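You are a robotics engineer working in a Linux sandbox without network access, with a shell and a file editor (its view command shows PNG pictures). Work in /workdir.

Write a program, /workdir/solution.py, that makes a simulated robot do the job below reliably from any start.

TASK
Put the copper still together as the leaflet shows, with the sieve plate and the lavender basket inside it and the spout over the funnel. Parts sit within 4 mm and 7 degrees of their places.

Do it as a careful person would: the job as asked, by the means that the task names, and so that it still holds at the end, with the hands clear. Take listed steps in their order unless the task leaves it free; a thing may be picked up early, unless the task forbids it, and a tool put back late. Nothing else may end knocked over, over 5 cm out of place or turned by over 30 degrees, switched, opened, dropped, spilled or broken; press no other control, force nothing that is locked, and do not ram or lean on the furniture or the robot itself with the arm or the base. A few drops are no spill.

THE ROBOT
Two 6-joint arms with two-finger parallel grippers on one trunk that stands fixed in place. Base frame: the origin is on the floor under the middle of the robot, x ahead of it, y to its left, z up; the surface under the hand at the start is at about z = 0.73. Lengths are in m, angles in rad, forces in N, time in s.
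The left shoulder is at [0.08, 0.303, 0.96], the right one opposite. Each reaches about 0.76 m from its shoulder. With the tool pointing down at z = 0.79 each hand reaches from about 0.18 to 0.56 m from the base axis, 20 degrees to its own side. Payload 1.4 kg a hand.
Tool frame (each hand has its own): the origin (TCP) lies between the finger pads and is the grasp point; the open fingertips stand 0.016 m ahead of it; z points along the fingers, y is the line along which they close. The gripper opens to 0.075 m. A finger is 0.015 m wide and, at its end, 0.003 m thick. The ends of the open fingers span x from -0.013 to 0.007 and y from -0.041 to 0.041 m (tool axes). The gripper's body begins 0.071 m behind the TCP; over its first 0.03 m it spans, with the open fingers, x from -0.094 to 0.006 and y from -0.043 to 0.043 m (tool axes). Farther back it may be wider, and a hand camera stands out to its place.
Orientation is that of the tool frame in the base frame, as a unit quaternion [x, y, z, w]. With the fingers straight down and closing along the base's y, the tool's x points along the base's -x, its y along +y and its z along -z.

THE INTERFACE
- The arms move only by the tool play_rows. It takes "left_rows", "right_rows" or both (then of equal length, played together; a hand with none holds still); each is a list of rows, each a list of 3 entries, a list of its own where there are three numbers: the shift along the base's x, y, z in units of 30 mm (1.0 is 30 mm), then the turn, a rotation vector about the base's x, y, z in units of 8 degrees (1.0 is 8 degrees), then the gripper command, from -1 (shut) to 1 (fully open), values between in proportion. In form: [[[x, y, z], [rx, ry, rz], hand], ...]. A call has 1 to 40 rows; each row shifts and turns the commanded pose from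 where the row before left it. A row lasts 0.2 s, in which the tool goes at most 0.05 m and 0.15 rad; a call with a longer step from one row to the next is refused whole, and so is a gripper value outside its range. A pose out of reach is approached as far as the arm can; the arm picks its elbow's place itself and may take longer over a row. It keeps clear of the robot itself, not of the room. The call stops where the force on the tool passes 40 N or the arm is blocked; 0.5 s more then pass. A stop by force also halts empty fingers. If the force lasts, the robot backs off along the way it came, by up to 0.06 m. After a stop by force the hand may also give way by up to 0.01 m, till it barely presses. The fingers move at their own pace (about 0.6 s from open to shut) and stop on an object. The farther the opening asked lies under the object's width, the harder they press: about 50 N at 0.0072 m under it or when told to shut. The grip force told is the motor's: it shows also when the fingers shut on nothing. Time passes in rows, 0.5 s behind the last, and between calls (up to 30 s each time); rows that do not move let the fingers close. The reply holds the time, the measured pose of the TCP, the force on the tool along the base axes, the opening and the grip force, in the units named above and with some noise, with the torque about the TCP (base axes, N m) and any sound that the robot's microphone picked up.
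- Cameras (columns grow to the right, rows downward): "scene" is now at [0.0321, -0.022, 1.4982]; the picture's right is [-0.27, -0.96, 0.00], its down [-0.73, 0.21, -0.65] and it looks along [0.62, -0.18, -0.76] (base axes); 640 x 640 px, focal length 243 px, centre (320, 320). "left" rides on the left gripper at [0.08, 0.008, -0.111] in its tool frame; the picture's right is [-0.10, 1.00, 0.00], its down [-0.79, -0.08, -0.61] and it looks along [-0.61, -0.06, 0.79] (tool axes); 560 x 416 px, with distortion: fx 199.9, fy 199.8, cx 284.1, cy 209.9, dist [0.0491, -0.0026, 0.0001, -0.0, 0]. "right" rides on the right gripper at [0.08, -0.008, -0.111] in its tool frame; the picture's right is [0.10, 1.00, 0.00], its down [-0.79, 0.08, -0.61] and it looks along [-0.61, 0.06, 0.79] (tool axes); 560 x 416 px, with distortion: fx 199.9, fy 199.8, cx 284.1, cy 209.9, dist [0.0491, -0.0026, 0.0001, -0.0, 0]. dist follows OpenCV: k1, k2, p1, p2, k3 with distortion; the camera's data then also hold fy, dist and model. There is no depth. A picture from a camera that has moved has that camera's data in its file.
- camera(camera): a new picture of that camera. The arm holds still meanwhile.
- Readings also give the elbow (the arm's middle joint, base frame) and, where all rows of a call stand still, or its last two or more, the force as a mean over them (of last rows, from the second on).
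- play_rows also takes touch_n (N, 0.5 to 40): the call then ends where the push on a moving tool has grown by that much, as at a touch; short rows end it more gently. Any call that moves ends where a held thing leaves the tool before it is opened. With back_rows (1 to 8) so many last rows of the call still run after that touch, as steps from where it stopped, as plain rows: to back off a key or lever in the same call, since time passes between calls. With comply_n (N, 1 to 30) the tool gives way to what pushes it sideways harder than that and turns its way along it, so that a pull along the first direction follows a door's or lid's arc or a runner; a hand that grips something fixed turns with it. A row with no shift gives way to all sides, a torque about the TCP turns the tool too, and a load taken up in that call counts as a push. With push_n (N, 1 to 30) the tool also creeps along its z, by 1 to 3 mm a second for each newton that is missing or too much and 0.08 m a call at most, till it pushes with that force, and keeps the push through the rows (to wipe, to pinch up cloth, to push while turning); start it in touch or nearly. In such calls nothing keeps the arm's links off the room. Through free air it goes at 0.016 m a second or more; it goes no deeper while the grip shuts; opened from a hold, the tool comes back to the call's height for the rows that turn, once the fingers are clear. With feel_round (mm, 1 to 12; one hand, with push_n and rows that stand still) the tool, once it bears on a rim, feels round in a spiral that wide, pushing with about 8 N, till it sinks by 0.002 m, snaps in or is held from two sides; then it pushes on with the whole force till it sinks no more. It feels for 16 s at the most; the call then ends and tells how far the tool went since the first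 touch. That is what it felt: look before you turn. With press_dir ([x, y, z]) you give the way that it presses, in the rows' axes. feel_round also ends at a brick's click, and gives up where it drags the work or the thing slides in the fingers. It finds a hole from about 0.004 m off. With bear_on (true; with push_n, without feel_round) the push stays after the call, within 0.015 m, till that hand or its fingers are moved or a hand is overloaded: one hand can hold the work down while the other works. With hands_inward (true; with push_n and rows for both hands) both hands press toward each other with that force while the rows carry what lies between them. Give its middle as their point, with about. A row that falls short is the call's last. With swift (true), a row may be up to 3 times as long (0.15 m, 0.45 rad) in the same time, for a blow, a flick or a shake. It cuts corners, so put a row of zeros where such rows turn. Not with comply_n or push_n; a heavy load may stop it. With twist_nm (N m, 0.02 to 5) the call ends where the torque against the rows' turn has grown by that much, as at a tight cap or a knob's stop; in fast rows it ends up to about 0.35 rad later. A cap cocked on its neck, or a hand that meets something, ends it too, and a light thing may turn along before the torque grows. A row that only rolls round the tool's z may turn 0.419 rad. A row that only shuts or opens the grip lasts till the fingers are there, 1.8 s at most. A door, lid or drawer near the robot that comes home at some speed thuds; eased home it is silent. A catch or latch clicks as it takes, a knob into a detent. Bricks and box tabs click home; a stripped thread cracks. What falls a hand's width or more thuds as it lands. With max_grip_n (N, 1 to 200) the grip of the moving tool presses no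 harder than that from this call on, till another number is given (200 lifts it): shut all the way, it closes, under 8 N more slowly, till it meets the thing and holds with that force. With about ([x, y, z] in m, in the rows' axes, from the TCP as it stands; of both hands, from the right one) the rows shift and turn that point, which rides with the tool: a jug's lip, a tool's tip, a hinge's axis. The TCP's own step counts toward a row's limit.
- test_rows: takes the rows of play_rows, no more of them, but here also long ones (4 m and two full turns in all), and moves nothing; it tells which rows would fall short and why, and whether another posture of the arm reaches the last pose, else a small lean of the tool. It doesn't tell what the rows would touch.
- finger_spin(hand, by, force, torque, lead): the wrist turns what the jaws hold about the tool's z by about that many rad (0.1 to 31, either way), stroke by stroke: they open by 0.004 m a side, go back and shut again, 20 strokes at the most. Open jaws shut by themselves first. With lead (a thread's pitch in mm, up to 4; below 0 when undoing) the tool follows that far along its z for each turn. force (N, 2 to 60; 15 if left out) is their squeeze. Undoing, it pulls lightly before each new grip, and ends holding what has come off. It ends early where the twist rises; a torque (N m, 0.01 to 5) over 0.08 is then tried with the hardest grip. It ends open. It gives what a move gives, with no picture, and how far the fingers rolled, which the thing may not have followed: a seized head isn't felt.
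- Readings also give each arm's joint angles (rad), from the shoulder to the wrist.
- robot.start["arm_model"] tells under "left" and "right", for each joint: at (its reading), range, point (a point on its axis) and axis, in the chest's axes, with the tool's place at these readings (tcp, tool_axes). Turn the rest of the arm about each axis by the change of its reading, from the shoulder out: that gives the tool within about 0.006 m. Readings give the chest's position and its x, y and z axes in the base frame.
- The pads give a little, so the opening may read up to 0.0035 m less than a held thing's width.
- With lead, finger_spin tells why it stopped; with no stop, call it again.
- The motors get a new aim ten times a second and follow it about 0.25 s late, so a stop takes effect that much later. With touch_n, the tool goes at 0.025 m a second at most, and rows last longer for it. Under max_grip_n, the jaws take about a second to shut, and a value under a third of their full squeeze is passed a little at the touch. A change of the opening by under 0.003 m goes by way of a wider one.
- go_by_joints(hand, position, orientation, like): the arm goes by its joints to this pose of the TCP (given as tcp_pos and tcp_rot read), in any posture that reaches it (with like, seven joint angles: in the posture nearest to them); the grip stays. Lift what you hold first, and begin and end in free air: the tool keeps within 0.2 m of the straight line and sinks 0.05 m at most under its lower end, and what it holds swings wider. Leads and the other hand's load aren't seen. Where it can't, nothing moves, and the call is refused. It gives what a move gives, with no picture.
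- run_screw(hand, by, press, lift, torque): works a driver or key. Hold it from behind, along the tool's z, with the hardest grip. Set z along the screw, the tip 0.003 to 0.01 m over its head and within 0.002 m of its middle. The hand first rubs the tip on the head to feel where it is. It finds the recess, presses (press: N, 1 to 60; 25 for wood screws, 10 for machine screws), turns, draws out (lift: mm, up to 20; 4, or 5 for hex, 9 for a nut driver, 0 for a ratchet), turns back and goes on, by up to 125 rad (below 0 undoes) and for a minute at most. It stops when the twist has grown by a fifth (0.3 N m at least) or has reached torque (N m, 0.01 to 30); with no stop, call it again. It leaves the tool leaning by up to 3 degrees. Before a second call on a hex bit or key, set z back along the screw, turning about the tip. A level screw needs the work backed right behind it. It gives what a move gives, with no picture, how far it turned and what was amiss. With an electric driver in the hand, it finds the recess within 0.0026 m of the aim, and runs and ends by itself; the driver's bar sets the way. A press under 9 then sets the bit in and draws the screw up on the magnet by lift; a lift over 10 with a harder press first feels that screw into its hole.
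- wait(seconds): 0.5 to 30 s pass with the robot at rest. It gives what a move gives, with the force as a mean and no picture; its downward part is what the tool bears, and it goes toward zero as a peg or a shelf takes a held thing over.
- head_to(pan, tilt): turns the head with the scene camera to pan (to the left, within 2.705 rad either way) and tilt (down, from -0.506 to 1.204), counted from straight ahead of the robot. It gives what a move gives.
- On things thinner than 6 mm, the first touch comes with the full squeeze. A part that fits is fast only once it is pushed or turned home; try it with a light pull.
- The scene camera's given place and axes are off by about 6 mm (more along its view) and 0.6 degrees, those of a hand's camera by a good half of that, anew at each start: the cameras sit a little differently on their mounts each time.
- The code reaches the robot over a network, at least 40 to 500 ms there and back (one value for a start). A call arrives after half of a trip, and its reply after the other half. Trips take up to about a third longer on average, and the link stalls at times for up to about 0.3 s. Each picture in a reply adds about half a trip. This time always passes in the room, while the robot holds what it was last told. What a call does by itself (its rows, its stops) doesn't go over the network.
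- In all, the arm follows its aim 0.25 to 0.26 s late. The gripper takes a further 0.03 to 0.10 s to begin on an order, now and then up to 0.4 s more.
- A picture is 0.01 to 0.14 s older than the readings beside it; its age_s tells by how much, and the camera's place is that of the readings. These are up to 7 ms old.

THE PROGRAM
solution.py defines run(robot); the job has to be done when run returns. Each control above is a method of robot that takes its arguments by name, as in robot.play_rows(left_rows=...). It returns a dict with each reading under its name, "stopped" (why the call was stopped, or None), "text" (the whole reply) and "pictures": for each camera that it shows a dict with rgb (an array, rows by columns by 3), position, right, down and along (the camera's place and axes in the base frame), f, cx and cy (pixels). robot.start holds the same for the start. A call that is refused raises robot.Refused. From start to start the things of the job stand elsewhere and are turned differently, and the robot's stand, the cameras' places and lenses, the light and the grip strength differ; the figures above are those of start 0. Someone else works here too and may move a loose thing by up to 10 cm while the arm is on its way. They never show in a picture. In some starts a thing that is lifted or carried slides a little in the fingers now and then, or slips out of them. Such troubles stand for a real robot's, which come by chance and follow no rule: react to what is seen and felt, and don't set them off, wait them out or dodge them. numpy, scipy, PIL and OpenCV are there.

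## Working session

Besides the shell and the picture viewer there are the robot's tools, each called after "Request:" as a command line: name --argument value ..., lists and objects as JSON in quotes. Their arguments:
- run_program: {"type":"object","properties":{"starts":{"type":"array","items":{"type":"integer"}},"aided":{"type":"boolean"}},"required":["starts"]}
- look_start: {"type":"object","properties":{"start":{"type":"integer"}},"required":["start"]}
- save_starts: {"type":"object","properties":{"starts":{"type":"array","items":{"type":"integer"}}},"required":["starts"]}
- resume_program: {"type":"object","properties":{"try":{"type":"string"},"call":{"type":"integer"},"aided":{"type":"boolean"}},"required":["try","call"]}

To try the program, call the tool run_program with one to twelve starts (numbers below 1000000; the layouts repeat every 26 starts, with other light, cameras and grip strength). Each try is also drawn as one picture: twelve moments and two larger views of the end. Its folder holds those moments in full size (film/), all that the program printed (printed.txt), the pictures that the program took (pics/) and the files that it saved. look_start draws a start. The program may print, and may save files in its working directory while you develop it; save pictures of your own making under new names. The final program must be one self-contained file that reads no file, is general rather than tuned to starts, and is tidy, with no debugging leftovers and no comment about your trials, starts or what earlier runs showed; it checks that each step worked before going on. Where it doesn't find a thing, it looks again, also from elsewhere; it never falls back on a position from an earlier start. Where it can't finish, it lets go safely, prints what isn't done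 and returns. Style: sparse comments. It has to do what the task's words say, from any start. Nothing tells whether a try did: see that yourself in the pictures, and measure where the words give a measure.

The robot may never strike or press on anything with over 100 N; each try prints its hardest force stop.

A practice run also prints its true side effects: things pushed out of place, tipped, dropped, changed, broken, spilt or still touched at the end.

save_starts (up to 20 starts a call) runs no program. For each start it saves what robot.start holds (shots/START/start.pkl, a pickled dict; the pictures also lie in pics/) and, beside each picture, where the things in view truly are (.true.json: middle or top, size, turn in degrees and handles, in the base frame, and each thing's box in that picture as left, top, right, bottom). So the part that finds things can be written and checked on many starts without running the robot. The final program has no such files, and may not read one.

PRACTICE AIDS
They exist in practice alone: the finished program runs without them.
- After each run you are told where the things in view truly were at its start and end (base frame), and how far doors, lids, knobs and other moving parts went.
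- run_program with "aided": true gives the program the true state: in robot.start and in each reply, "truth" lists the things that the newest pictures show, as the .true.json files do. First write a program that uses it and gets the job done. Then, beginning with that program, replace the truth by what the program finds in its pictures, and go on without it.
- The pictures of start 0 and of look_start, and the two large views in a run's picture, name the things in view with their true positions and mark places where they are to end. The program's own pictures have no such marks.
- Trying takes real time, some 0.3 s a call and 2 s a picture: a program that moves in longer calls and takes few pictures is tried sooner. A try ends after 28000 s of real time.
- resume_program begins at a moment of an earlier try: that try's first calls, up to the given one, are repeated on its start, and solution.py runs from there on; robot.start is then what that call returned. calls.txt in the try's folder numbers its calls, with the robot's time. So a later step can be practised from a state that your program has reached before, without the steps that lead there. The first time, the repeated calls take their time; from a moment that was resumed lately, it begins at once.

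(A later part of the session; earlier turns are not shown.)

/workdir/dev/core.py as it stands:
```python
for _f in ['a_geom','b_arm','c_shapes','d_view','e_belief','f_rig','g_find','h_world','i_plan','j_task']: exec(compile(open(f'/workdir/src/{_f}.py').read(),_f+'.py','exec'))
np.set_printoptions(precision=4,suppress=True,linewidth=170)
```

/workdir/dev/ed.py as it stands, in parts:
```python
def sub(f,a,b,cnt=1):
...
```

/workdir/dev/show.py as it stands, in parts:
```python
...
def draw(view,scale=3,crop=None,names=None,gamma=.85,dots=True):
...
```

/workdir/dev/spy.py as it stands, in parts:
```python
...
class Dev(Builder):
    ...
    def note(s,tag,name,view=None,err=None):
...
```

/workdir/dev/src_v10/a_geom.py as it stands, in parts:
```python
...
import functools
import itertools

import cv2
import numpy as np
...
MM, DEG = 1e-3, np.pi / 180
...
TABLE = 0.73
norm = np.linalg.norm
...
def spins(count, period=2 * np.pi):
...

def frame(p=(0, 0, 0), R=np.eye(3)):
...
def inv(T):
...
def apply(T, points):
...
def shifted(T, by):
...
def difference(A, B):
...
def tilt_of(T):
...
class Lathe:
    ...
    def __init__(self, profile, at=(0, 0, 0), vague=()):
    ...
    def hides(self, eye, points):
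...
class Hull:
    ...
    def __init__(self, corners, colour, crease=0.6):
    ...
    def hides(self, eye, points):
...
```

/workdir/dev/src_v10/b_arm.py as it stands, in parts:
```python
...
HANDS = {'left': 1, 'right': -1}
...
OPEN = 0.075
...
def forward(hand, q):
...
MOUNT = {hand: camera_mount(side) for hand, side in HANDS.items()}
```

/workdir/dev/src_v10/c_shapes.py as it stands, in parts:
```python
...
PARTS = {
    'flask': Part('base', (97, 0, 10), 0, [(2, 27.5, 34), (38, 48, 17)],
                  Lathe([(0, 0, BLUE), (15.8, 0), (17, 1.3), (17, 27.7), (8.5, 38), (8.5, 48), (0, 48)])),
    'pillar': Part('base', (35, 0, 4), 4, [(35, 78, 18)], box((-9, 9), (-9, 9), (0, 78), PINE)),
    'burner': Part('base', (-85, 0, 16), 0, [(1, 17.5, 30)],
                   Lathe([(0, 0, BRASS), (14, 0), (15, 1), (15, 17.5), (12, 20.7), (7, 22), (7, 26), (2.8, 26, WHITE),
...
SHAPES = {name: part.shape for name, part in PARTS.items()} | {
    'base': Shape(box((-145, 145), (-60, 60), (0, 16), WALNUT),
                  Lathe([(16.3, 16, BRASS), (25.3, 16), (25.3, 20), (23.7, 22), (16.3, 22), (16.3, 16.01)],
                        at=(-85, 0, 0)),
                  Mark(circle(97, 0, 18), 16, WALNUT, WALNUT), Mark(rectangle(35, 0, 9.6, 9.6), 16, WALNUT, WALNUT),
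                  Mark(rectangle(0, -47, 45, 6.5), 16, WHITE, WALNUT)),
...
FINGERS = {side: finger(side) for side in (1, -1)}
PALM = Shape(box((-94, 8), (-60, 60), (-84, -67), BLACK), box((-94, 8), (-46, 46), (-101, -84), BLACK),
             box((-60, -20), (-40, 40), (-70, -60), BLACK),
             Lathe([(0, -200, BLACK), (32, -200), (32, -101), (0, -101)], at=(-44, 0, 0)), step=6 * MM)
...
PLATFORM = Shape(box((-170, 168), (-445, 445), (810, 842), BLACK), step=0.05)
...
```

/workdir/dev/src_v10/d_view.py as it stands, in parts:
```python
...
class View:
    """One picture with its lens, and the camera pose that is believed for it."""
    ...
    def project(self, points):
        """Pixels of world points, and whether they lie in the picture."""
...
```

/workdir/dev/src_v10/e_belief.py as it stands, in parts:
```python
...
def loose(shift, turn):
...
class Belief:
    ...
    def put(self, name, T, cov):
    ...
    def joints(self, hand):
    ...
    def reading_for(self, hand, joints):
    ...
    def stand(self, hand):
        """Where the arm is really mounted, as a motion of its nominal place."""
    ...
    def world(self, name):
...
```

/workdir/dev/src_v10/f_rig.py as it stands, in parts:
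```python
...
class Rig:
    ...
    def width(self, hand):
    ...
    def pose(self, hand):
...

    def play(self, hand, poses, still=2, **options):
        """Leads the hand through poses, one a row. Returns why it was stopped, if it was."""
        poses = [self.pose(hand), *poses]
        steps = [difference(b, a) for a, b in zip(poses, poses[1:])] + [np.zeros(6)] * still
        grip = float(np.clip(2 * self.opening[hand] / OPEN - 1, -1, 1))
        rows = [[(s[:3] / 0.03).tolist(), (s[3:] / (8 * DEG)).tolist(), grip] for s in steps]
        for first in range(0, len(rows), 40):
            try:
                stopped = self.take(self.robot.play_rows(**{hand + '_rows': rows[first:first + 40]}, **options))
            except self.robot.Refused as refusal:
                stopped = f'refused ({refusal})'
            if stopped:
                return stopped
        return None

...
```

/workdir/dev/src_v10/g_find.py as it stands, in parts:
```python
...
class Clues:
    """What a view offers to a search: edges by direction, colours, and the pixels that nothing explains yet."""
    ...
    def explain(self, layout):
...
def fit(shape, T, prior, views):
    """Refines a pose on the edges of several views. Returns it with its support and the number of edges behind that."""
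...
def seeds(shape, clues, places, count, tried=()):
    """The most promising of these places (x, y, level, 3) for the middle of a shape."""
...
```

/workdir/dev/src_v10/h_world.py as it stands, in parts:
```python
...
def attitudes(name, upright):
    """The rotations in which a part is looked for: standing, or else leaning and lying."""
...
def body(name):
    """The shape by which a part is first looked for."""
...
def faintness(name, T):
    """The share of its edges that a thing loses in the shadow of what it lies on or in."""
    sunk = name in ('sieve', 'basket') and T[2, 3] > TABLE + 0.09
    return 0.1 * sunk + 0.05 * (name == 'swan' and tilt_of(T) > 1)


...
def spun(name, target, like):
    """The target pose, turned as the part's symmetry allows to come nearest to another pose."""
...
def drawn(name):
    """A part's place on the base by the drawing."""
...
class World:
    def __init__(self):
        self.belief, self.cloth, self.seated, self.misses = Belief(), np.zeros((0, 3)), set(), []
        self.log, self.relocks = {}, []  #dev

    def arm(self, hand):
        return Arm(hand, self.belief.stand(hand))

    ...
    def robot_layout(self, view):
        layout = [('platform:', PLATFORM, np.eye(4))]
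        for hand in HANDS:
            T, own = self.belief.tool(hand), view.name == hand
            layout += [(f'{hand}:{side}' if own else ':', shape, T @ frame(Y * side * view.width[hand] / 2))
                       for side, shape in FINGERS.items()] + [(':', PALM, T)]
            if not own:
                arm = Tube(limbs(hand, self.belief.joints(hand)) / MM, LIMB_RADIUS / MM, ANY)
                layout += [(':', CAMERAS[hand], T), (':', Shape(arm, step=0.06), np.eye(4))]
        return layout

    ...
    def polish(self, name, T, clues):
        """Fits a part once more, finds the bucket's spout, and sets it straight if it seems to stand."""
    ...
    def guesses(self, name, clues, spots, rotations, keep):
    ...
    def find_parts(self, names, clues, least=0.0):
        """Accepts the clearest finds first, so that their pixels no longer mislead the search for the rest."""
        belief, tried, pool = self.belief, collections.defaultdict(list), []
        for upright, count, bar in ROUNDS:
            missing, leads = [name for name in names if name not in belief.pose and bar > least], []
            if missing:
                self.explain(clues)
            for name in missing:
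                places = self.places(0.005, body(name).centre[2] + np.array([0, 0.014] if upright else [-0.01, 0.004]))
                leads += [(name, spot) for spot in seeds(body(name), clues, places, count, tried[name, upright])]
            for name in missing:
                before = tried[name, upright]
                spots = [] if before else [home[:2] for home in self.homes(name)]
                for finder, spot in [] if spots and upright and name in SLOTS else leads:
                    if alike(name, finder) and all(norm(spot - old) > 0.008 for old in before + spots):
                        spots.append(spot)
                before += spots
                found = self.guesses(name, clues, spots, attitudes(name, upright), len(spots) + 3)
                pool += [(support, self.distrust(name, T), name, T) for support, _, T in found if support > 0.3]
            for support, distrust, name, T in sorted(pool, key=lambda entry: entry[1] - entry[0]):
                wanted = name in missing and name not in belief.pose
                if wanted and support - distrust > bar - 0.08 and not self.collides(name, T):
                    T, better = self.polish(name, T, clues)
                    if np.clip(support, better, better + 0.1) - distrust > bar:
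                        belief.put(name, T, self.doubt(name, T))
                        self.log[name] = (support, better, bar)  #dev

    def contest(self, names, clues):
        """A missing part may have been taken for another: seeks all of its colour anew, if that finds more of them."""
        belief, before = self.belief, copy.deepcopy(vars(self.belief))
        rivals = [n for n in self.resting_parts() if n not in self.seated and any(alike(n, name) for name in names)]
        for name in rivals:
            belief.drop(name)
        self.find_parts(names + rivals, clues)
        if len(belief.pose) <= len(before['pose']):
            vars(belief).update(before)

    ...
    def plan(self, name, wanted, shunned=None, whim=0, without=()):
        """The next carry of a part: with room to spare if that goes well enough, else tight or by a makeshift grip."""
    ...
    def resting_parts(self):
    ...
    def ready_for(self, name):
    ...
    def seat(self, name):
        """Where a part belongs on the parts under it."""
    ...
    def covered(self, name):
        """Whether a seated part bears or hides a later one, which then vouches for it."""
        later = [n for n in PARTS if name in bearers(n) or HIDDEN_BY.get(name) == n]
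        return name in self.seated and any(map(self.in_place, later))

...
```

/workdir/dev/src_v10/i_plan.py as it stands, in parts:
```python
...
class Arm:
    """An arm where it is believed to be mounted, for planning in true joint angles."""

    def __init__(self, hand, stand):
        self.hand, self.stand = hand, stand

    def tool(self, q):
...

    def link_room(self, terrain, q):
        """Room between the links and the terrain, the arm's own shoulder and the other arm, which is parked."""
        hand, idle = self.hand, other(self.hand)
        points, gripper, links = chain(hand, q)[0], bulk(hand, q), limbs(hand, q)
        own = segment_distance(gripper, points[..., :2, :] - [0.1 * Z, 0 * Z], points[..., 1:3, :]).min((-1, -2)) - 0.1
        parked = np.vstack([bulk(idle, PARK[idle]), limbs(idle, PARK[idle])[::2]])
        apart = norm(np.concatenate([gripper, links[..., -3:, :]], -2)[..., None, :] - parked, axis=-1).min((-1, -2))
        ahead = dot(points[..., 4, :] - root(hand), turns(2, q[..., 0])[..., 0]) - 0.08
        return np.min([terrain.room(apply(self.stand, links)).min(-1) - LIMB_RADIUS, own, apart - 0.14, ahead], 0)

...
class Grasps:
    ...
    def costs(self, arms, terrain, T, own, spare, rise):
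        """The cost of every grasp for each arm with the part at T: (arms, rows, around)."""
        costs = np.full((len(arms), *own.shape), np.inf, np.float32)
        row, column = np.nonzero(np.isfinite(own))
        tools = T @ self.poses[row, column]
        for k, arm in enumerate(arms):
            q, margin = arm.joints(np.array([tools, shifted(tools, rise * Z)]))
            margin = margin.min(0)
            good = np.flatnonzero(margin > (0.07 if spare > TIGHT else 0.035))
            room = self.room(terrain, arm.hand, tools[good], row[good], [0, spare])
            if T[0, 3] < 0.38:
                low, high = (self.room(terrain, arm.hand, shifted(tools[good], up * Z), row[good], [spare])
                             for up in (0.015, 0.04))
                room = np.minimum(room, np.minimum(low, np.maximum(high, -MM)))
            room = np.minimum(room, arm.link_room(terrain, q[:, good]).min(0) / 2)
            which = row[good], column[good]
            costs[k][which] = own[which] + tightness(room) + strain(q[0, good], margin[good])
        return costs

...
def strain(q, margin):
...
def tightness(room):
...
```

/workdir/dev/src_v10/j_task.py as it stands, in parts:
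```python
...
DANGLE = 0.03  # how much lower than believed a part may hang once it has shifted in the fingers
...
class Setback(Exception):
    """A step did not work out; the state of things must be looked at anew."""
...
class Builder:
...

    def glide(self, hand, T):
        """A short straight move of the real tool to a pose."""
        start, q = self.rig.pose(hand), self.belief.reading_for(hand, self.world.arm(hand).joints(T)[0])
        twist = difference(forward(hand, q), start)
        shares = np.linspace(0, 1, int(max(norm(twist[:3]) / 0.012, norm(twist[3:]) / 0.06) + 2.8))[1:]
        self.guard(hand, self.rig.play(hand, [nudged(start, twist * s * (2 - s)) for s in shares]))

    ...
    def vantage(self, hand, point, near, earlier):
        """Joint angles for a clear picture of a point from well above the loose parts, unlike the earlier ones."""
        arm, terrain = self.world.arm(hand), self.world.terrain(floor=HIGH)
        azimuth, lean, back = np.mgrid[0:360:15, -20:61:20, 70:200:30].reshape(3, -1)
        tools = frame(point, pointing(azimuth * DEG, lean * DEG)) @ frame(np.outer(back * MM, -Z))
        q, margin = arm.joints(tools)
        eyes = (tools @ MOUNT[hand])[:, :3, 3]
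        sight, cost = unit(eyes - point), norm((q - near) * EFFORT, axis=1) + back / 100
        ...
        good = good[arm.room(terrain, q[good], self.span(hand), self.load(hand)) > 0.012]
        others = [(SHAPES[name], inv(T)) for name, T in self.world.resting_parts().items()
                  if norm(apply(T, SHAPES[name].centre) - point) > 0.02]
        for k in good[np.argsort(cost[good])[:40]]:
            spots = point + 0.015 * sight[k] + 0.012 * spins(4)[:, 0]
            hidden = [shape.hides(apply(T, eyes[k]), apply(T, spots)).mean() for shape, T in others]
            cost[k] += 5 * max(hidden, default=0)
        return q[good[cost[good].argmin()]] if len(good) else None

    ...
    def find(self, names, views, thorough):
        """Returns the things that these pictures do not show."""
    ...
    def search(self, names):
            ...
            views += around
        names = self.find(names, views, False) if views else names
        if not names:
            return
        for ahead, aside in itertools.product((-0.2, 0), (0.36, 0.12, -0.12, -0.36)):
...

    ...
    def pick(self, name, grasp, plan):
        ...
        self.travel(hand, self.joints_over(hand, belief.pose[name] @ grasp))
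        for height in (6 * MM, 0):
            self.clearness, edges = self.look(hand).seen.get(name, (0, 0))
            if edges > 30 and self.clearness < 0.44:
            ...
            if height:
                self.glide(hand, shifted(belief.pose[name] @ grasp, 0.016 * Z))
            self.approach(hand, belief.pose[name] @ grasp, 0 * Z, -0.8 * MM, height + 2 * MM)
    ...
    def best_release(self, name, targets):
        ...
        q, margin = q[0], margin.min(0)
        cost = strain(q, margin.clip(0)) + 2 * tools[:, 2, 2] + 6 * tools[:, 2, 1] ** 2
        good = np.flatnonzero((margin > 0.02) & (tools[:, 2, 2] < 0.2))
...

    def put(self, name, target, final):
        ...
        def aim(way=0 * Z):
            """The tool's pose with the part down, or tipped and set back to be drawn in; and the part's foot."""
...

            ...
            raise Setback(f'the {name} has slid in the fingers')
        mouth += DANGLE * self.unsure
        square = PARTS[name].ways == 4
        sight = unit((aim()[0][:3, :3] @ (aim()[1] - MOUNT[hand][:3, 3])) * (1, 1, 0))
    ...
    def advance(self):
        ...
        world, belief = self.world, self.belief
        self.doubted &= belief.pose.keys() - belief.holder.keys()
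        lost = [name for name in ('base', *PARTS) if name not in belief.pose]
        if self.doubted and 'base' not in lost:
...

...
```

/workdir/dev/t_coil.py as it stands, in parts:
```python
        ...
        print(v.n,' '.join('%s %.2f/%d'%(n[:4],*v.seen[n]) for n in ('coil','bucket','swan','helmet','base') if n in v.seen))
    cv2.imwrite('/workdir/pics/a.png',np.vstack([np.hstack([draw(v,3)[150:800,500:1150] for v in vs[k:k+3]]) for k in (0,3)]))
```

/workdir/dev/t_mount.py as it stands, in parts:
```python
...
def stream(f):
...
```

```bash
cd /workdir/dev; export OMP_NUM_THREADS=1 OPENBLAS_NUM_THREADS=1; sed -n 1,71p ../src/g_find.py; sed -n 104,170p ../src/g_find.py; grep -n "thermometer" -B1 -A6 ../src/c_shapes.py | sed -n 1,60p
```

```text
# ---------------------------------------------------------------- finding things

SUPPORTS = ('table', 'base', 'boiler board', 'cooler board')
TELLTALES = ({WALNUT}, {COPPER}, {PURPLE, BLUE, BRASS}, {BLACK, PINE, WHITE})


def grid(centre, half, step, levels):
    xs, ys = (c + np.arange(-round(h / step), round(h / step) + 1) * step for c, h in zip(centre, half))
    return np.stack(np.meshgrid(xs, ys, levels, indexing='ij'), -1)


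def telltale(shape):
    return next(tuple(colours & shape.colours) for colours in TELLTALES if colours & shape.colours)


class Clues:
    """What a view offers to a search: edges by direction, colours, and the pixels that nothing explains yet."""

    def __init__(self, view):
        self.view, self.bins = view, view.tint_bins(cv2.blur(view.rgb, (2, 2)) if view.name in HANDS else view.rgb)
        gx, gy = gradients(view)
        xx, xy, yy = dot(gx, gx), dot(gx, gy), dot(gy, gy)
        across = [np.sqrt(np.maximum(c * c * xx + 2 * c * s * xy + s * s * yy, 0)).astype(np.float32)
                  for c, s in turns(2, np.arange(8) * np.pi / 8)[:, :2, 0]]
        strength = (np.maximum(across[d] - 1.5 * across[d - 4], 0) for d in range(8))
        self.edges = np.array([cv2.dilate((255 * e / (e + 10)).astype(np.uint8), np.ones((3, 3))) for e in strength])
        self.busy = np.clip(np.sqrt(xx + yy) / 15 - 0.3, 0, 1)
        self.green = cv2.blur(LIKENESS[GREEN][self.bins], (5, 5)) > 0.7
        self.free = None

    def explain(self, layout):
        view = self.view
        view.blockers, free = layout, 1 - cv2.dilate(self.green.astype(np.uint8), np.ones((5, 5)))
        for name, shape, T in layout:
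            if name in SUPPORTS:
                for p in Outline(view, shape, T, name, 2).pixels:
                    cv2.circle(free, p.round().astype(int), 2, 0, -1)
            if view.may_show(shape, T):
                for hull in shape.hulls[name in SUPPORTS:]:
                    corners = cv2.convexHull(view.project(apply(T, hull))[0].round().astype(np.int32))
                    cv2.fillConvexPoly(free, corners, 0)
                    cv2.polylines(free, [corners], True, 0, 2)
        self.free = free

    def interest(self, shape, points):
        """How much unexplained detail in the shape's colours lies where these points show, and whether they show."""
        colours = list(telltale(shape))
        detail = 1 if WALNUT in colours else self.busy + 0.15 * (1 - LIKENESS[[GREY, PINE]].max(0)[self.bins])
        image = (LIKENESS[colours].max(0) ** 3)[self.bins] * self.free * detail
        blur = min(shape.radius / 4, 0.01) * self.view.f[0] / (self.view.pose[2, 3] - TABLE + 0.05)
        image, room = (cv2.GaussianBlur(a.astype(np.float32), (0, 0), blur) for a in (image, self.free))
        pixels, inside = self.view.project(points)
        x, y = np.moveaxis(pixels.astype(int) * inside[..., None], -1, 0)
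        return np.sqrt(image[y, x] / (room[y, x] + 0.05)), inside * room[y, x]

    def scan(self, shape, T, shifts):
        """The evidence for the shape at each small shift from a pose."""
        outline = Outline(self.view, shape, T, spacing=3, alone=True)
        centre, (width, height) = apply(T, shape.centre), self.view.size
        moves = np.rint(self.view.project(centre + shifts)[0] - self.view.project(centre)[0]).astype(int) @ (1, width)
        on, near, far = ((np.rint(outline.pixels + s * outline.normal).astype(int) @ (1, width) + moves[:, None])
                         .clip(0, width * height - 1) for s in (0, -2, 2))
        direction = np.rint(np.arctan2(*outline.normal.T[::-1]) * 8 / np.pi).astype(int) % 8
        fits = self.edges.reshape(8, -1)[direction, on] / np.float32(255)
        for at, colour in ((near, outline.rows[:, 12]), (far, outline.rows[:, 13])):
            fits *= 0.15 + 0.85 * LIKENESS[colour.astype(int), self.bins.ravel()[at]]
        return ((fits - 0.2) * self.free.ravel()[on]) @ outline.weight


    """The mean worth of the colours that the views show at these places."""
    total, weight = 0, 0.05
    for clue in clues:
        pixels, inside = clue.view.project(places)
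        x, y = np.moveaxis(pixels.astype(int) * inside[..., None], -1, 0)
        counted = clue.free[y, x] | (clue.green[y, x] & (not unexplained))
        share = inside * counted * 0.3 / norm(places - clue.view.pose[:3, 3], axis=-1)
        total, weight = total + share * worth[clue.bins[y, x]], weight + share
    return total / weight


def best_patch(values, places, half):
    """Middle and rotation of the rectangle that covers the most value on a grid."""
    step, options = norm(places[1, 0] - places[0, 0]), []
    cells = grid((0, 0), [norm(half)] * 2, step, [0])[:, :, 0]
    for R in spins(45, np.pi):
        kernel = (abs(cells @ R)[..., :2] < half).all(-1)
        score = cv2.filter2D(values, -1, kernel / kernel.sum(), borderType=cv2.BORDER_CONSTANT)
        options.append((score.max(), places.reshape(-1, 3)[score.argmax(), :2], R))
    return max(options, key=lambda o: o[0])[1:]


def best_views(clues, point, count):
    def merit(clue):
        pixel, inside = clue.view.project(point)
        x, y = np.clip(pixel.astype(int), 8, clue.view.size - 8)
        return inside * (0.02 + clue.free[y - 8:y + 8, x - 8:x + 8].mean()) / norm(point - clue.view.pose[:3, 3])
    return [c for c in sorted(clues, key=merit, reverse=True)[:count] if merit(c) > 0]


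def candidates(shape, clues, spots, rotations, floors, prior, keep, looks=5):
    """Fitted poses near these spots, as (support, edges, pose), best first."""
    reach, step = (0.012 + shape.radius / 5, 0.002) if shape.radius < 0.1 else (0.024, 0.004)
    rough, corners = [], np.vstack(shape.hulls)
    for spot in spots:
        shifts = grid((0, 0), (reach, reach), step, floors(spot)).reshape(-1, 3)
        views = best_views(clues, np.r_[spot, TABLE + shifts[-1, 2] + shape.centre[2]], 3 if shape.radius < 0.1 else 4)
        for R in rotations if views else ():
            T = frame(np.r_[spot - (R @ shape.centre)[:2], TABLE - (corners @ R[2]).min()], R)
            score = sum(c.scan(shape, T, shifts) for c in views)
            rough.append((score.max(), shifted(T, shifts[score.argmax()])))
    rough.sort(key=lambda r: -r[0])
    tried, fitted = [], []
    for score, T in rough:
        if len(tried) < keep and not any(norm(difference(T, U) * (1, 1, 1, 0.02, 0.02, 0.02)) < 0.007 for U in tried):
            tried.append(T)
            views = [c.view for c in best_views(clues, apply(T, shape.centre), looks)]
            T, support, weight = fit(shape, T, prior, views)
            fitted.append((support, weight, T))
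    return sorted(fitted, key=lambda f: -f[0])
57-                 Tube(SWAN_PATH, 4.2, COPPER)),
58:    'thermometer': Part('swan', (-60, 0, 77.5), 0, [(21, 31, 26)],
59-                        Lathe([(0, 0, STEEL), (2.9, 0), (2.9, 21), (13, 21), (13, 31), (12.2, 31, WHITE), (0, 31)])),
60-}
61-MAKESHIFT_GRIPS = {
62-    'pillar': [(0, 35, 18)], 'funnel': [(0, 9.4, 8.6)], 'stove': [(0, 26, 58)], 'bucket': [(10, 32, 56.6)],
63-    'boiler': [(0, 4, 54)], 'coil': [(0, 20, 48.5)], 'sieve': [(-1, 3, 34)], 'column': [(0, 8, 33.6), (8, 22, 42)],
64:    'helmet': [(0, 8, 33.6), (18, 26, 55)], 'thermometer': [(2, 19, 5.8)],
65-    'swan': [((60, 0, 9), (60, 0, 17), 16), ((-60, 0, 65), (-60, 0, 76), 18)]
66-            + [(SWAN_PATH[k], SWAN_PATH[k + 1], 8.8) for k in (1, 3, 4, 5)],
67-}
68-SHAPES = {name: part.shape for name, part in PARTS.items()} | {
69-    'base': Shape(box((-145, 145), (-60, 60), (0, 16), WALNUT),
70-                  Lathe([(16.3, 16, BRASS), (25.3, 16), (25.3, 20), (23.7, 22), (16.3, 22), (16.3, 16.01)],
```

```bash
cd /workdir/dev; export OMP_NUM_THREADS=1 OPENBLAS_NUM_THREADS=1; cat > t_edge.py <<'E'
from spy import *
from t_mount import stream
import json,sys
R=[r for r in stream('/tmp/rp89/rec.pkl') if 667<=r['n']<=678]
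w=World()
for n,U in R[-1]['things'].items(): w.belief.put(n,U,loose(1,1))
w.seated=set(PARTS)-{'thermometer'}
vs=[]
for r in R:
    p=dict(r['pic'],rgb=cv2.imread('/workdir/runs/033_start89/pics/%d_right.png'%r['n'])[...,::-1]);v=View('right',p);v.pose=r['pose'];v.width=r['width'];v.n=r['n']
    v.fixed=[('platform:',PLATFORM,np.eye(4))]+[('right:%d'%s,sh,r['tools']['right']@frame(Y*s*v.width['right']/2)) for s,sh in FINGERS.items()]+[(':',PALM,r['tools']['right'])];vs.append(v)
for sel in (vs[3:],vs):
    clues=[Clues(v) for v in sel];w.explain(clues);name='thermometer'
    places=w.places(0.005, body(name).centre[2]+np.array([-0.01,0.004]));sp=seeds(body(name),clues,places,4);print(np.round(sp,3))
    f=w.guesses(name,clues,sp,attitudes(name,False),7);print([(round(a,2),int(b),T[:3,3].round(3),int(tilt_of(T)/DEG)) for a,b,T in f[:3]])
T=w.polish(name,f[0][2],clues);print(T[1],T[0].round(3));T=T[0]
w.belief.put(name,T,loose(1,1));w.explain(clues)
for v in vs: print(v.n,fit(SHAPES[name],T,loose(.5,1),[v])[1:])
ims=[]
for v in vs:
    c=(v.project(apply(T,SHAPES[name].centre))[0]*6).astype(int);ims.append(draw(v,6)[c[1]-200:c[1]+200,c[0]-200:c[0]+200])
cv2.imwrite('/workdir/pics/a.png',np.vstack([np.hstack(ims[:3]),np.hstack(ims[3:])]))
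for dx in (0,0.01,0.02):
    w.belief.pose['thermometer']=shifted(T,dx*X);t=time.time()
    p=w.plan('thermometer',True);print(dx,p and (p.cost,p.hand,p.final,p.spare,p.grasp[:3,2].round(2)),time.time()-t)
E
python t_edge.py
```

```text
[[0.274 0.19 ]
 [0.249 0.19 ]
 [0.219 0.19 ]
 [0.264 0.17 ]]
[(np.float64(0.29), 69, array([0.257, 0.196, 0.736]), 80), (np.float64(0.28), 52, array([0.294, 0.196, 0.762]), 148), (np.float64(0.27), 56, array([0.27 , 0.2  , 0.762]), 147)]
[[ 0.534 -0.29 ]
 [ 0.514 -0.28 ]
 [ 0.269  0.195]
 [ 0.519 -0.255]]
[(np.float64(0.51), 85, array([ 0.553, -0.297,  0.765]), 147), (np.float64(0.45), 70, array([ 0.526, -0.292,  0.78 ]), 147), (np.float64(0.41), 88, array([ 0.522, -0.28 ,  0.78 ]), 143)]
0.5035458443238771 [[ 0.846 -0.016 -0.533  0.553]
 [ 0.    -1.     0.029 -0.297]
 [-0.534 -0.025 -0.845  0.765]
 [ 0.     0.     0.     1.   ]]
667 (0.0, 0)
669 (0.0, 0)
671 (np.float64(0.46057968041511765), np.float64(42.539815718160206))
673 (np.float64(0.450601510424754), np.float64(41.635557491847976))
676 (0.0, 0)
678 (0.0, 0)Traceback (most recent call last):
  File "/workdir/dev/t_edge.py", line 22, in <module>
    cv2.imwrite('/workdir/pics/a.png',np.vstack([np.hstack(ims[:3]),np.hstack(ims[3:])]))
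                                                 ~~~~~~~~~^^^^^^^^^
    return _nx.concatenate(arrs, 1, dtype=dtype, casting=casting)
           ~~~~~~~~~~~~~~~^^^^^^^^^^^^^^^^^^^^^^^^^^^^^^^^^^^^^^^
ValueError: all the input array dimensions except for the concatenation axis must match exactly, but along dimension 0, the array at index 0 has size 400 and the array at index 1 has size 0
```

View /workdir/pics/a.png

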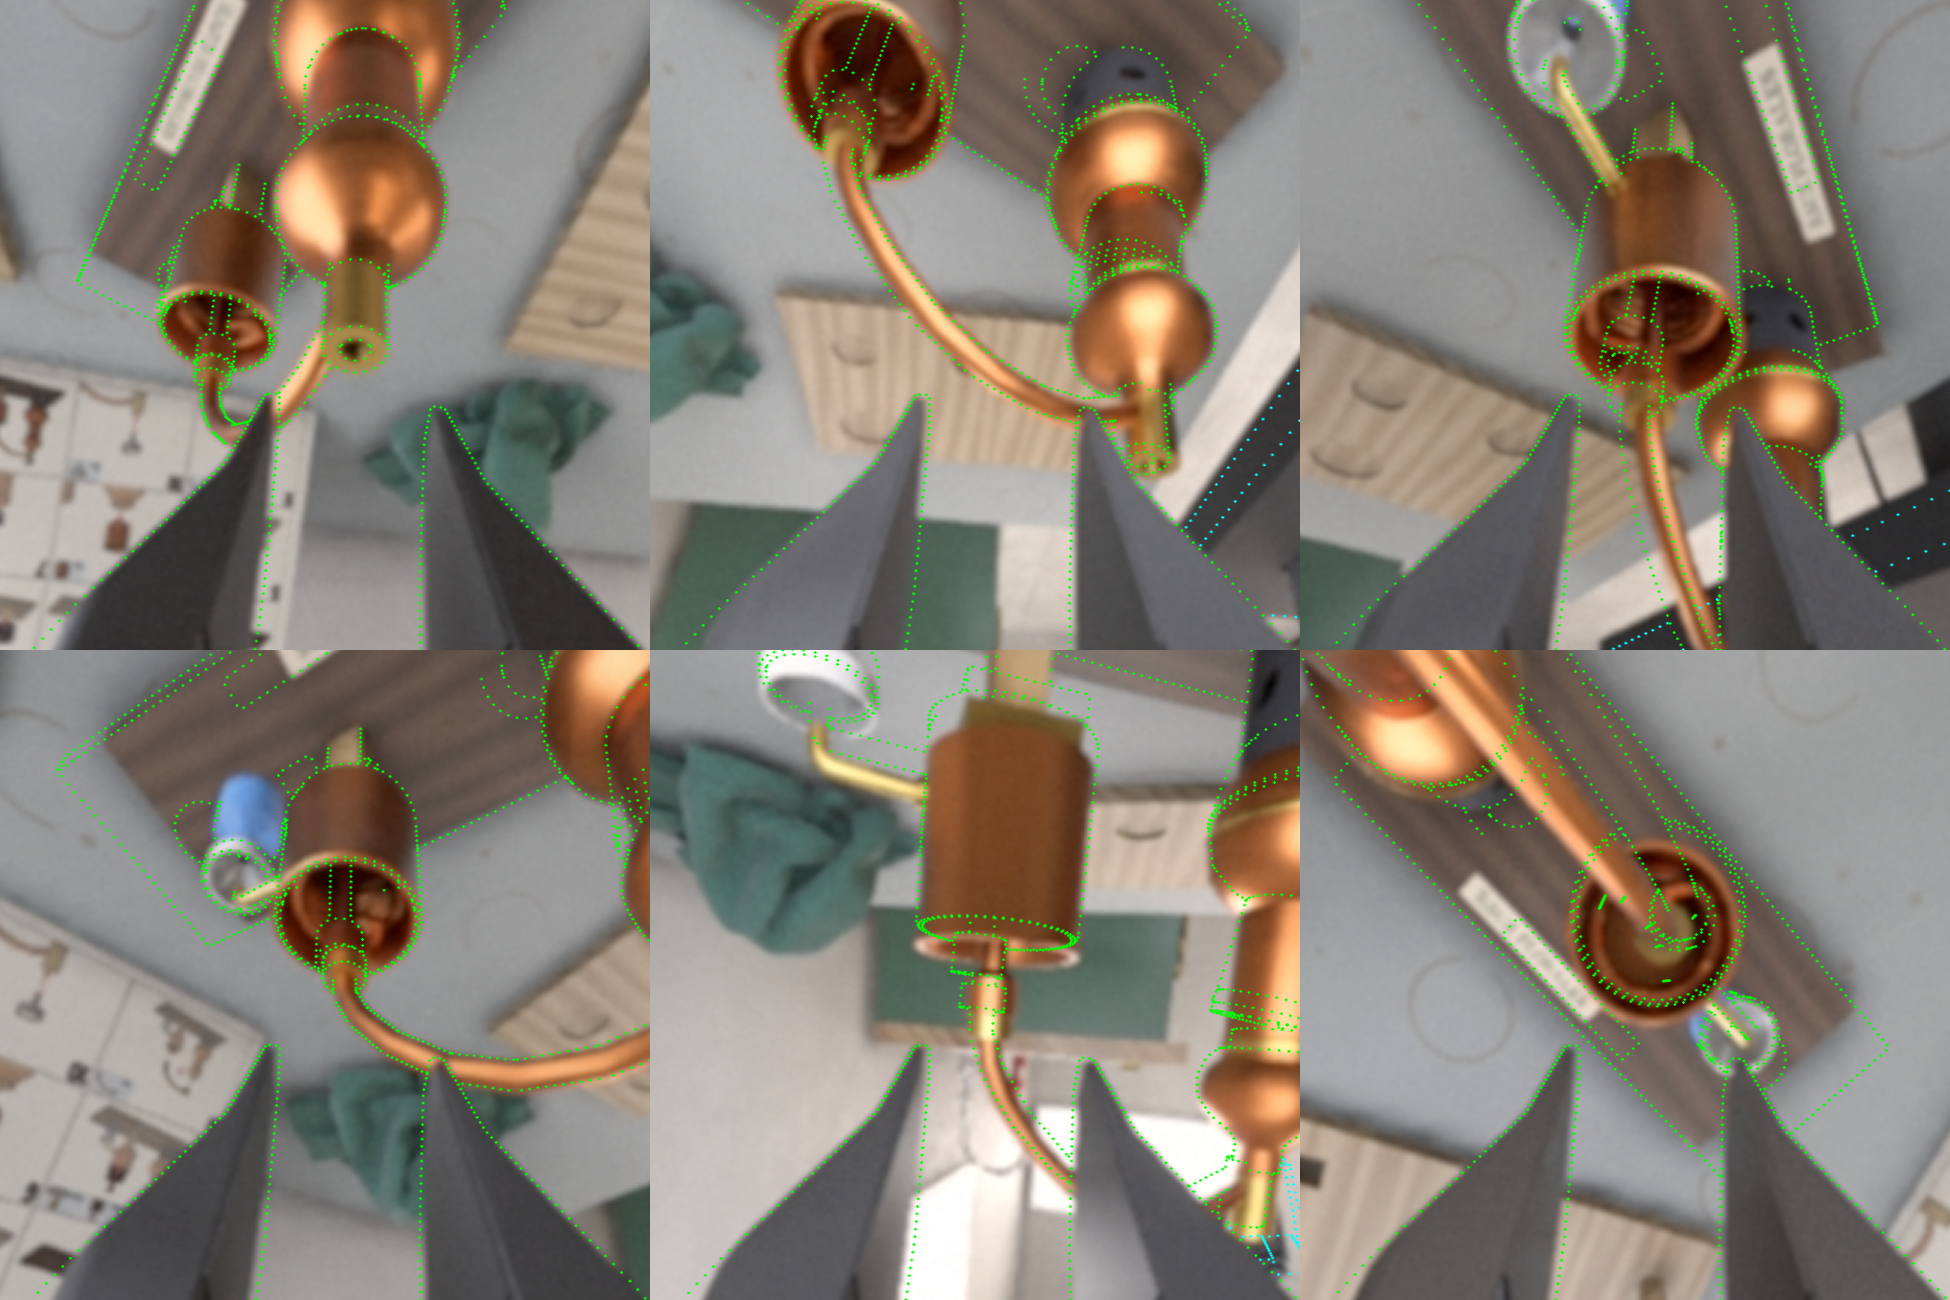

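```bash
cd /workdir/dev; export OMP_NUM_THREADS=1 OPENBLAS_NUM_THREADS=1; python - <<'E'
s=open('t_edge.py').read()
s=s.replace("sp=seeds(body(name),clues,places,4);print(np.round(sp,3))","sp=list((np.array([0.201,-0.103,0])+np.vstack([0*Z,0.028*spins(6)[:,0]]))[:,:2]);t=time.time()")
s=s.replace("for a,b,T in f[:3]])","for a,b,T in f[:3]],time.time()-t)")
s=s.replace("ims.append(draw(v,6)[c[1]-200:c[1]+200,c[0]-200:c[0]+200])","c=c.clip(200,2200);v.blockers=v.blockers+[('thermometer',SHAPES[name],T)];ims.append(draw(v,6)[c[1]-200:c[1]+200,c[0]-200:c[0]+200])")
s=s.replace("w.belief.put(name,T,loose(1,1));w.explain(clues)","w.explain(clues);w.belief.put(name,T,loose(1,1))")
open('t_edge.py','w').write(s)
E
python t_edge.py
```

```text
[(np.float64(0.44), 116, array([ 0.17 , -0.061,  0.728]), 41), (np.float64(0.4), 109, array([ 0.147, -0.099,  0.746]), 94), (np.float64(0.38), 118, array([ 0.174, -0.076,  0.728]), 22)] 4.86926794052124
[(np.float64(0.42), 214, array([ 0.17 , -0.061,  0.729]), 42), (np.float64(0.41), 187, array([ 0.146, -0.101,  0.732]), 64), (np.float64(0.41), 194, array([ 0.148, -0.1  ,  0.745]), 91)] 4.620997190475464
0.4013912320990523 [[-0.377  0.917 -0.13   0.168]
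 [-0.628 -0.356 -0.692 -0.06 ]
 [-0.681 -0.179  0.71   0.728]
 [ 0.     0.     0.     1.   ]]
667 (np.float64(0.2099533395396405), np.float64(39.22402418048616))
669 (np.float64(0.3914530887282441), np.float64(54.83104750261272))
671 (0.0, 0)
673 (0.0, 0)
676 (np.float64(0.4245686348778679), np.float64(53.350936111022946))
678 (np.float64(0.4083110308722779), np.float64(62.75221355157818))
0 None 1.4874505996704102
0.01 None 0.7394609451293945
0.02 (np.float32(25.056637), 'right', True, 0.018, array([-0.52, -0.25, -0.82])) 21.68289875984192
```

View /workdir/pics/a.png

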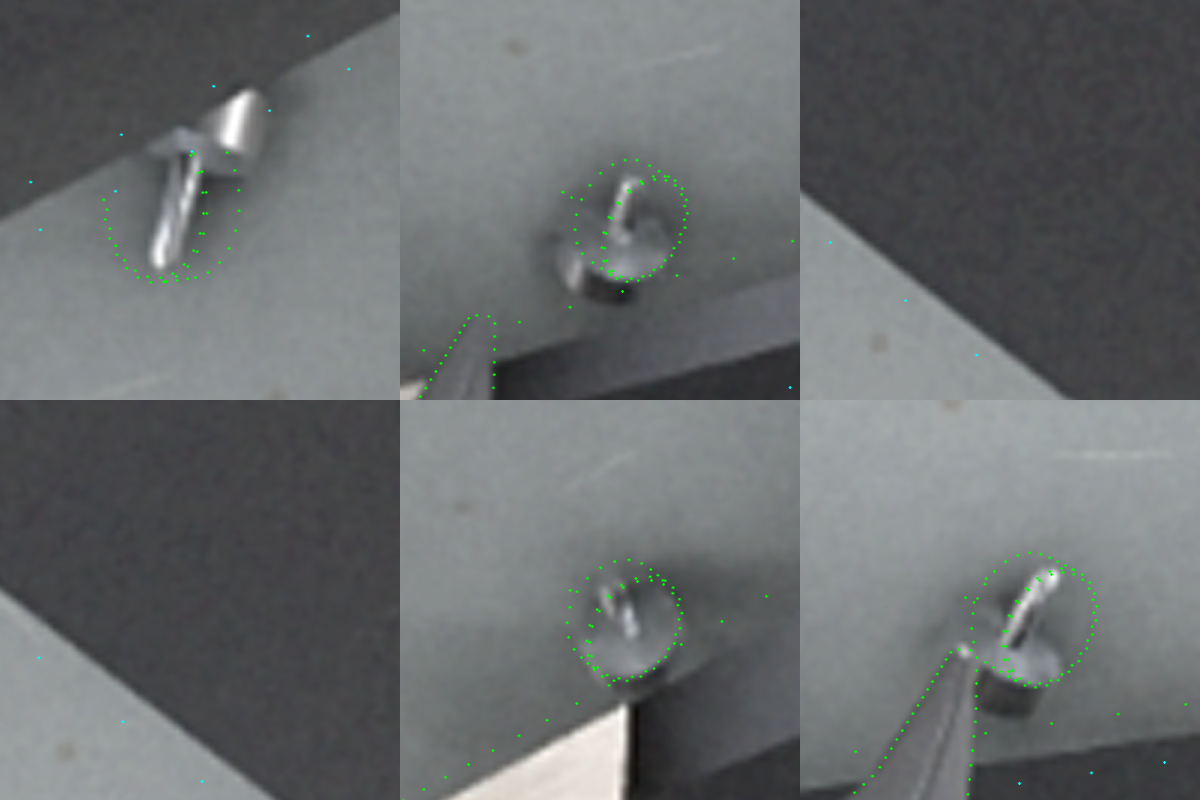

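```bash
cd /workdir/dev; export OMP_NUM_THREADS=1 OPENBLAS_NUM_THREADS=1; cat ed.py; grep -n "def hides" -A14 ../src/*.py | head -60; python - <<'E'
from ed import *
A='/workdir/src/a_geom.py'
sub(A,"import itertools\n","import itertools\nimport re\n")
sub(R,'''    def play(self, hand, poses, still=2, **options):
        """Leads the hand through poses, one a row. Returns why it was stopped, if it was."""
        poses = [self.pose(hand), *poses]
        steps = [difference(b, a) for a, b in zip(poses, poses[1:])] + [np.zeros(6)] * still
        grip = float(np.clip(2 * self.opening[hand] / OPEN - 1, -1, 1))
        rows = [[(s[:3] / 0.03).tolist(), (s[3:] / (8 * DEG)).tolist(), grip] for s in steps]
''','''    def rows(self, hand, poses, still):
        poses = [self.pose(hand), *poses]
        steps = [difference(b, a) for a, b in zip(poses, poses[1:])] + [np.zeros(6)] * still
        grip = float(np.clip(2 * self.opening[hand] / OPEN - 1, -1, 1))
        return [[(s[:3] / 0.03).tolist(), (s[3:] / (8 * DEG)).tolist(), grip] for s in steps]

    def shortfall(self, hand, pose):
        """By how much the hand would fall short of a pose on the straight way there."""
        text = self.robot.test_rows(**{hand + '_rows': self.rows(hand, [pose], 0)})['text']
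        self.text = text  #dev
        return max(map(float, re.findall(r'short by (\\d+\\.\\d+) m', text)), default=0)

    def play(self, hand, poses, still=2, **options):
        """Leads the hand through poses, one a row. Returns why it was stopped, if it was."""
        rows = self.rows(hand, poses, still)
''')
sub(P,'''    def __init__(self, hand, stand):
        self.hand, self.stand = hand, stand
''','''    def __init__(self, hand, stand, refused):
        self.hand, self.stand, self.refused = hand, stand, refused
''')
sub(P,'''    def link_room(self, terrain, q):''','''    def dread(self, tools):
        """The cost of poses that are like those from which the robot has kept this hand."""
        eye = MOUNT[self.hand][:, 3]
        return sum(12 * np.exp(-(norm((tools - T) @ eye, axis=1) / 0.04) ** 2) for T in self.refused)

    def link_room(self, terrain, q):''')
sub(P,"tightness(room) + strain(q[0, good], margin[good])","tightness(room) + strain(q[0, good], margin[good]) + arm.dread(tools[good])")
sub(W,"""set(), []
        self.log""","""set(), []
        self.dim, self.refused = set(), {hand: [] for hand in HANDS}
        self.log""")
sub(W,"Arm(hand, self.belief.stand(hand))","Arm(hand, self.belief.stand(hand), self.refused[hand])")
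sub(W,"sunk = name in ('sieve', 'basket') and T[2, 3] > TABLE + 0.09","sunk = name in ('sieve', 'basket', 'coil') and T[2, 3] > TABLE + 0.08")
sub(W,'''        """Whether a seated part bears or hides a later one, which then vouches for it."""''','''        """Whether a seated part is too dim to judge by, or bears or hides a later one, which then vouches for it."""''')
sub(W,"return name in self.seated and any(map(self.in_place, later))","return name in self.seated and (name in self.dim or any(map(self.in_place, later)))")
sub(W,'''    def contest(self, names, clues):''','''    def recall(self, name, views, bar):
        """A lost part that was seen in its seat and not handled since may just be hard to make out there."""
        if name in self.seated and self.ready_for(name):
            T = spun(name, self.seat(name), self.belief.last_seen[name])
            if fit(SHAPES[name], T, loose(1, 2), views)[1] > bar:
                self.belief.put(name, T, loose(1, 2))
                self.dim.add(name)
        return name in self.belief.pose

    def contest(self, names, clues):''')
sub(W,'''                        spots.append(spot)
''','''                        spots.append(spot)
                if name in belief.last_seen and not upright and not before:
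                    spots += list((belief.last_seen[name][:3, 3] + 0.024 * spins(6)[:, 0])[:, :2])
''')
sub(J,'''        names = self.find(names, views, False) if views else names
''','''        names = self.find(names, views, False) if views else names
        names = [name for name in names if not world.recall(name, views, max(0.5 - 0.06 * self.tries[name], 0.22))]
''')
sub(J,'''        self.doubted &= belief.pose.keys() - belief.holder.keys()
''','''        self.doubted = {name for name in self.doubted & belief.pose.keys() - belief.holder.keys()
                        if not world.covered(name)}
''')
sub(J,'''        others = [(SHAPES[name], inv(T)) for name, T in self.world.resting_parts().items()
                  if norm(apply(T, SHAPES[name].centre) - point) > 0.02]
''','''        others = [(SHAPES[name], inv(T)) for name, T in self.world.resting_parts().items()
                  if norm(apply(T, SHAPES[name].centre) - point) > 0.02] + [(PLATFORM, np.eye(4))]
''')
sub(J,"cost[k] += 5 * max(hidden, default=0)","cost[k] += 5 * max(hidden)")
sub(J,'''    def glide(self, hand, T):
        """A short straight move of the real tool to a pose."""
        start, q = self.rig.pose(hand), self.belief.reading_for(hand, self.world.arm(hand).joints(T)[0])
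        twist = difference(forward(hand, q), start)
''','''    def as_read(self, hand, T):
        return forward(hand, self.belief.reading_for(hand, self.world.arm(hand).joints(T)[0]))

    def test_way(self, hand, T):
        """The robot keeps its hands off its own body by margins that only it knows."""
        refused = self.world.refused[hand]
        if self.rig.shortfall(hand, self.as_read(hand, T)) > (2.5 + len(refused)) * MM:
            refused.append(T)
            self.note('WAY ' + self.rig.text, 'base')  #dev
            raise Setback(f'the {hand} hand cannot get down there')
        if 'short' in self.rig.text: self.note('way ' + self.rig.text, 'base')  #dev

    def glide(self, hand, T):
        """A short straight move of the real tool to a pose."""
        start = self.rig.pose(hand)
        twist = difference(self.as_read(hand, T), start)
''')
sub(J,'''        for height in (6 * MM, 0):
''','''        self.test_way(hand, belief.pose[name] @ grasp)
        far = self.height(hand, belief.pose[name] @ grasp, 0 * Z) > 0.07
        for height in [0.04] * int(far) + [6 * MM, 0]:
''')
sub(J,"self.glide(hand, shifted(belief.pose[name] @ grasp, 0.016 * Z))","self.glide(hand, shifted(belief.pose[name] @ grasp, (height + 0.01) * Z))")
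sub(J,'''        mouth += DANGLE * self.unsure
''','''        self.test_way(hand, aim()[0])
        mouth += DANGLE * self.unsure
''')
sub(J,"+ 2 * tools[:, 2, 2] + 6 * tools[:, 2, 1] ** 2","+ 2 * tools[:, 2, 2] + 6 * tools[:, 2, 1] ** 2 + arm.dread(tools)")
E
grep -n "Arm(" ../src/*.py; python -c "
from spy import *
print(drawn('coil'),drawn('sieve'))
print(PLATFORM.hides(np.array([.1,0,.9]),np.array([[.2,0,.74],[.3,0,.74]])))"
```

```text
def sub(f,a,b,cnt=1):
    f='/workdir/src/'+f;s=open(f).read();assert s.count(a)>=1,(f,a[:60]);open(f,'w').write(s.replace(a,b) if cnt==0 else s.replace(a,b,cnt))
def between(f,a,b,new):
    f='/workdir/src/'+f;s=open(f).read();i=s.index(a);j=s.index(b,i) if b else len(s);open(f,'w').write(s[:i]+new+s[j:])
J,W,P,V,B,F,R='j_task.py','h_world.py','i_plan.py','d_view.py','e_belief.py','g_find.py','f_rig.py'
../src/a_geom.py:189:    def hides(self, eye, points):
../src/a_geom.py-190-        o, d = eye - self.at, points - eye
../src/a_geom.py-191-        nr, nz = self.normal.T
../src/a_geom.py-192-        c, dz = self.offset - nz * o[2], nz * d[:, 2:]
../src/a_geom.py-193-        dd, od, oo = dot(d[:, :2], d[:, :2])[:, None], (d[:, :2] @ o[:2])[:, None], o[:2] @ o[:2]
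../src/a_geom.py-194-        a, b = nr ** 2 * dd - dz ** 2 + 1e-18, nr ** 2 * od + dz * c
../src/a_geom.py-195-        disc = c * c * dd + 2 * c * dz * od + dz * dz * oo - nr ** 2 * (oo * dd - od * od)
../src/a_geom.py-196-        root = abs(nr) * np.sqrt(np.maximum(disc, 0))
../src/a_geom.py-197-        t = np.array([-b - root, -b + root]) / a
../src/a_geom.py-198-        r = np.sqrt(np.maximum(oo + t * (2 * od + t * dd), 0)) - self.rz[:-1, 0]
../src/a_geom.py-199-        z = o[2] + t * d[:, 2:] - self.rz[:-1, 1]
../src/a_geom.py-200-        s = r * self.along[:, 0] + z * self.along[:, 1]
../src/a_geom.py-201-        return ((t > 0) & (t < 1) & (s >= 0) & (s <= self.length) & (abs(r * nr + z * nz) < 1e-6)).any((0, 2))
../src/a_geom.py-202-
../src/a_geom.py-203-    def cloud(self, step):
--
../src/a_geom.py:234:    def hides(self, eye, points):
../src/a_geom.py-235-        rate = (points - eye) @ self.planes[:, :3].T
../src/a_geom.py-236-        t = -(self.planes[:, :3] @ eye + self.planes[:, 3]) / (rate + 1e-15)
../src/a_geom.py-237-        return np.where(rate < 0, t, 0).max(1, initial=0) < np.where(rate >= 0, t, 1).min(1, initial=1)
../src/a_geom.py-238-
../src/a_geom.py-239-    def distance(self, points):
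../src/a_geom.py-240-        return (points @ self.planes[:, :3].T + self.planes[:, 3]).max(-1)
../src/a_geom.py-241-
../src/a_geom.py-242-    def cloud(self, step):
../src/a_geom.py-243-        points = []
../src/a_geom.py-244-        for a, b, c in self.corners[self.triangles]:
../src/a_geom.py-245-            a, b, c = max([(a, b, c), (b, c, a), (c, a, b)], key=lambda t: -norm(t[1] - t[2]))
../src/a_geom.py-246-            for s in np.linspace(0, 1, int(max(norm(b - a), norm(c - a)) / step) + 2):
../src/a_geom.py-247-                points.append(np.linspace(a + s * (b - a), a + s * (c - a), int(s * norm(b - c) / step) + 2))
../src/a_geom.py-248-        return np.vstack(points)
--
../src/a_geom.py:272:    def hides(self, eye, points):
../src/a_geom.py-273-        centres = self.samples(0.7 * self.radius)[0]
../src/a_geom.py-274-        return segment_distance(centres, np.broadcast_to(eye, points.shape), points).min(0) < self.radius
../src/a_geom.py-275-
../src/a_geom.py-276-    def cloud(self, step):
../src/a_geom.py-277-        centre, tangent, _ = self.samples(step)
../src/a_geom.py-278-        u = unit(cross(tangent, Y + 0.01 * X))
../src/a_geom.py-279-        v = cross(tangent, u)
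../src/a_geom.py-280-        return np.vstack([centre + self.radius * (np.cos(a) * u + np.sin(a) * v) for a in np.arange(8) * np.pi / 4])
../src/a_geom.py-281-
../src/a_geom.py-282-
../src/a_geom.py-283-class Mark:
../src/a_geom.py-284-    """A closed outline on a level face, anticlockwise in mm: the rim of a hole or a label."""
../src/a_geom.py-285-
../src/a_geom.py-286-    def __init__(self, outline, z, inside, outside):
--
../src/a_geom.py:298:    def hides(self, eye, points):
../src/a_geom.py-299-        return np.zeros(len(points), bool)
../src/a_geom.py-300-
../src/a_geom.py-301-    def cloud(self, step):
../src/a_geom.py-302-        return self.path
../src/a_geom.py-303-
../src/a_geom.py-304-
../src/a_geom.py-305-def circle(x, y, r):
../src/a_geom.py-306-    return [(x + r * np.cos(a), y + r * np.sin(a)) for a in np.arange(48) * np.pi / 24]
../src/a_geom.py-307-
../src/a_geom.py-308-
../src/a_geom.py-309-def rectangle(x, y, a, b):
../src/h_world.py:73:        return Arm(hand, self.belief.stand(hand))
[0.035  0.     0.0845] [-0.085   0.      0.1115]
[ True False]Traceback (most recent call last):
  File "<stdin>", line 3, in <module>
  File "/workdir/dev/ed.py", line 2, in sub
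    f='/workdir/src/'+f;s=open(f).read();assert s.count(a)>=1,(f,a[:60]);open(f,'w').write(s.replace(a,b) if cnt==0 else s.replace(a,b,cnt))
                          ~~~~^^^
FileNotFoundError: [Errno 2] No such file or directory: '/workdir/src//workdir/src/a_geom.py'
```

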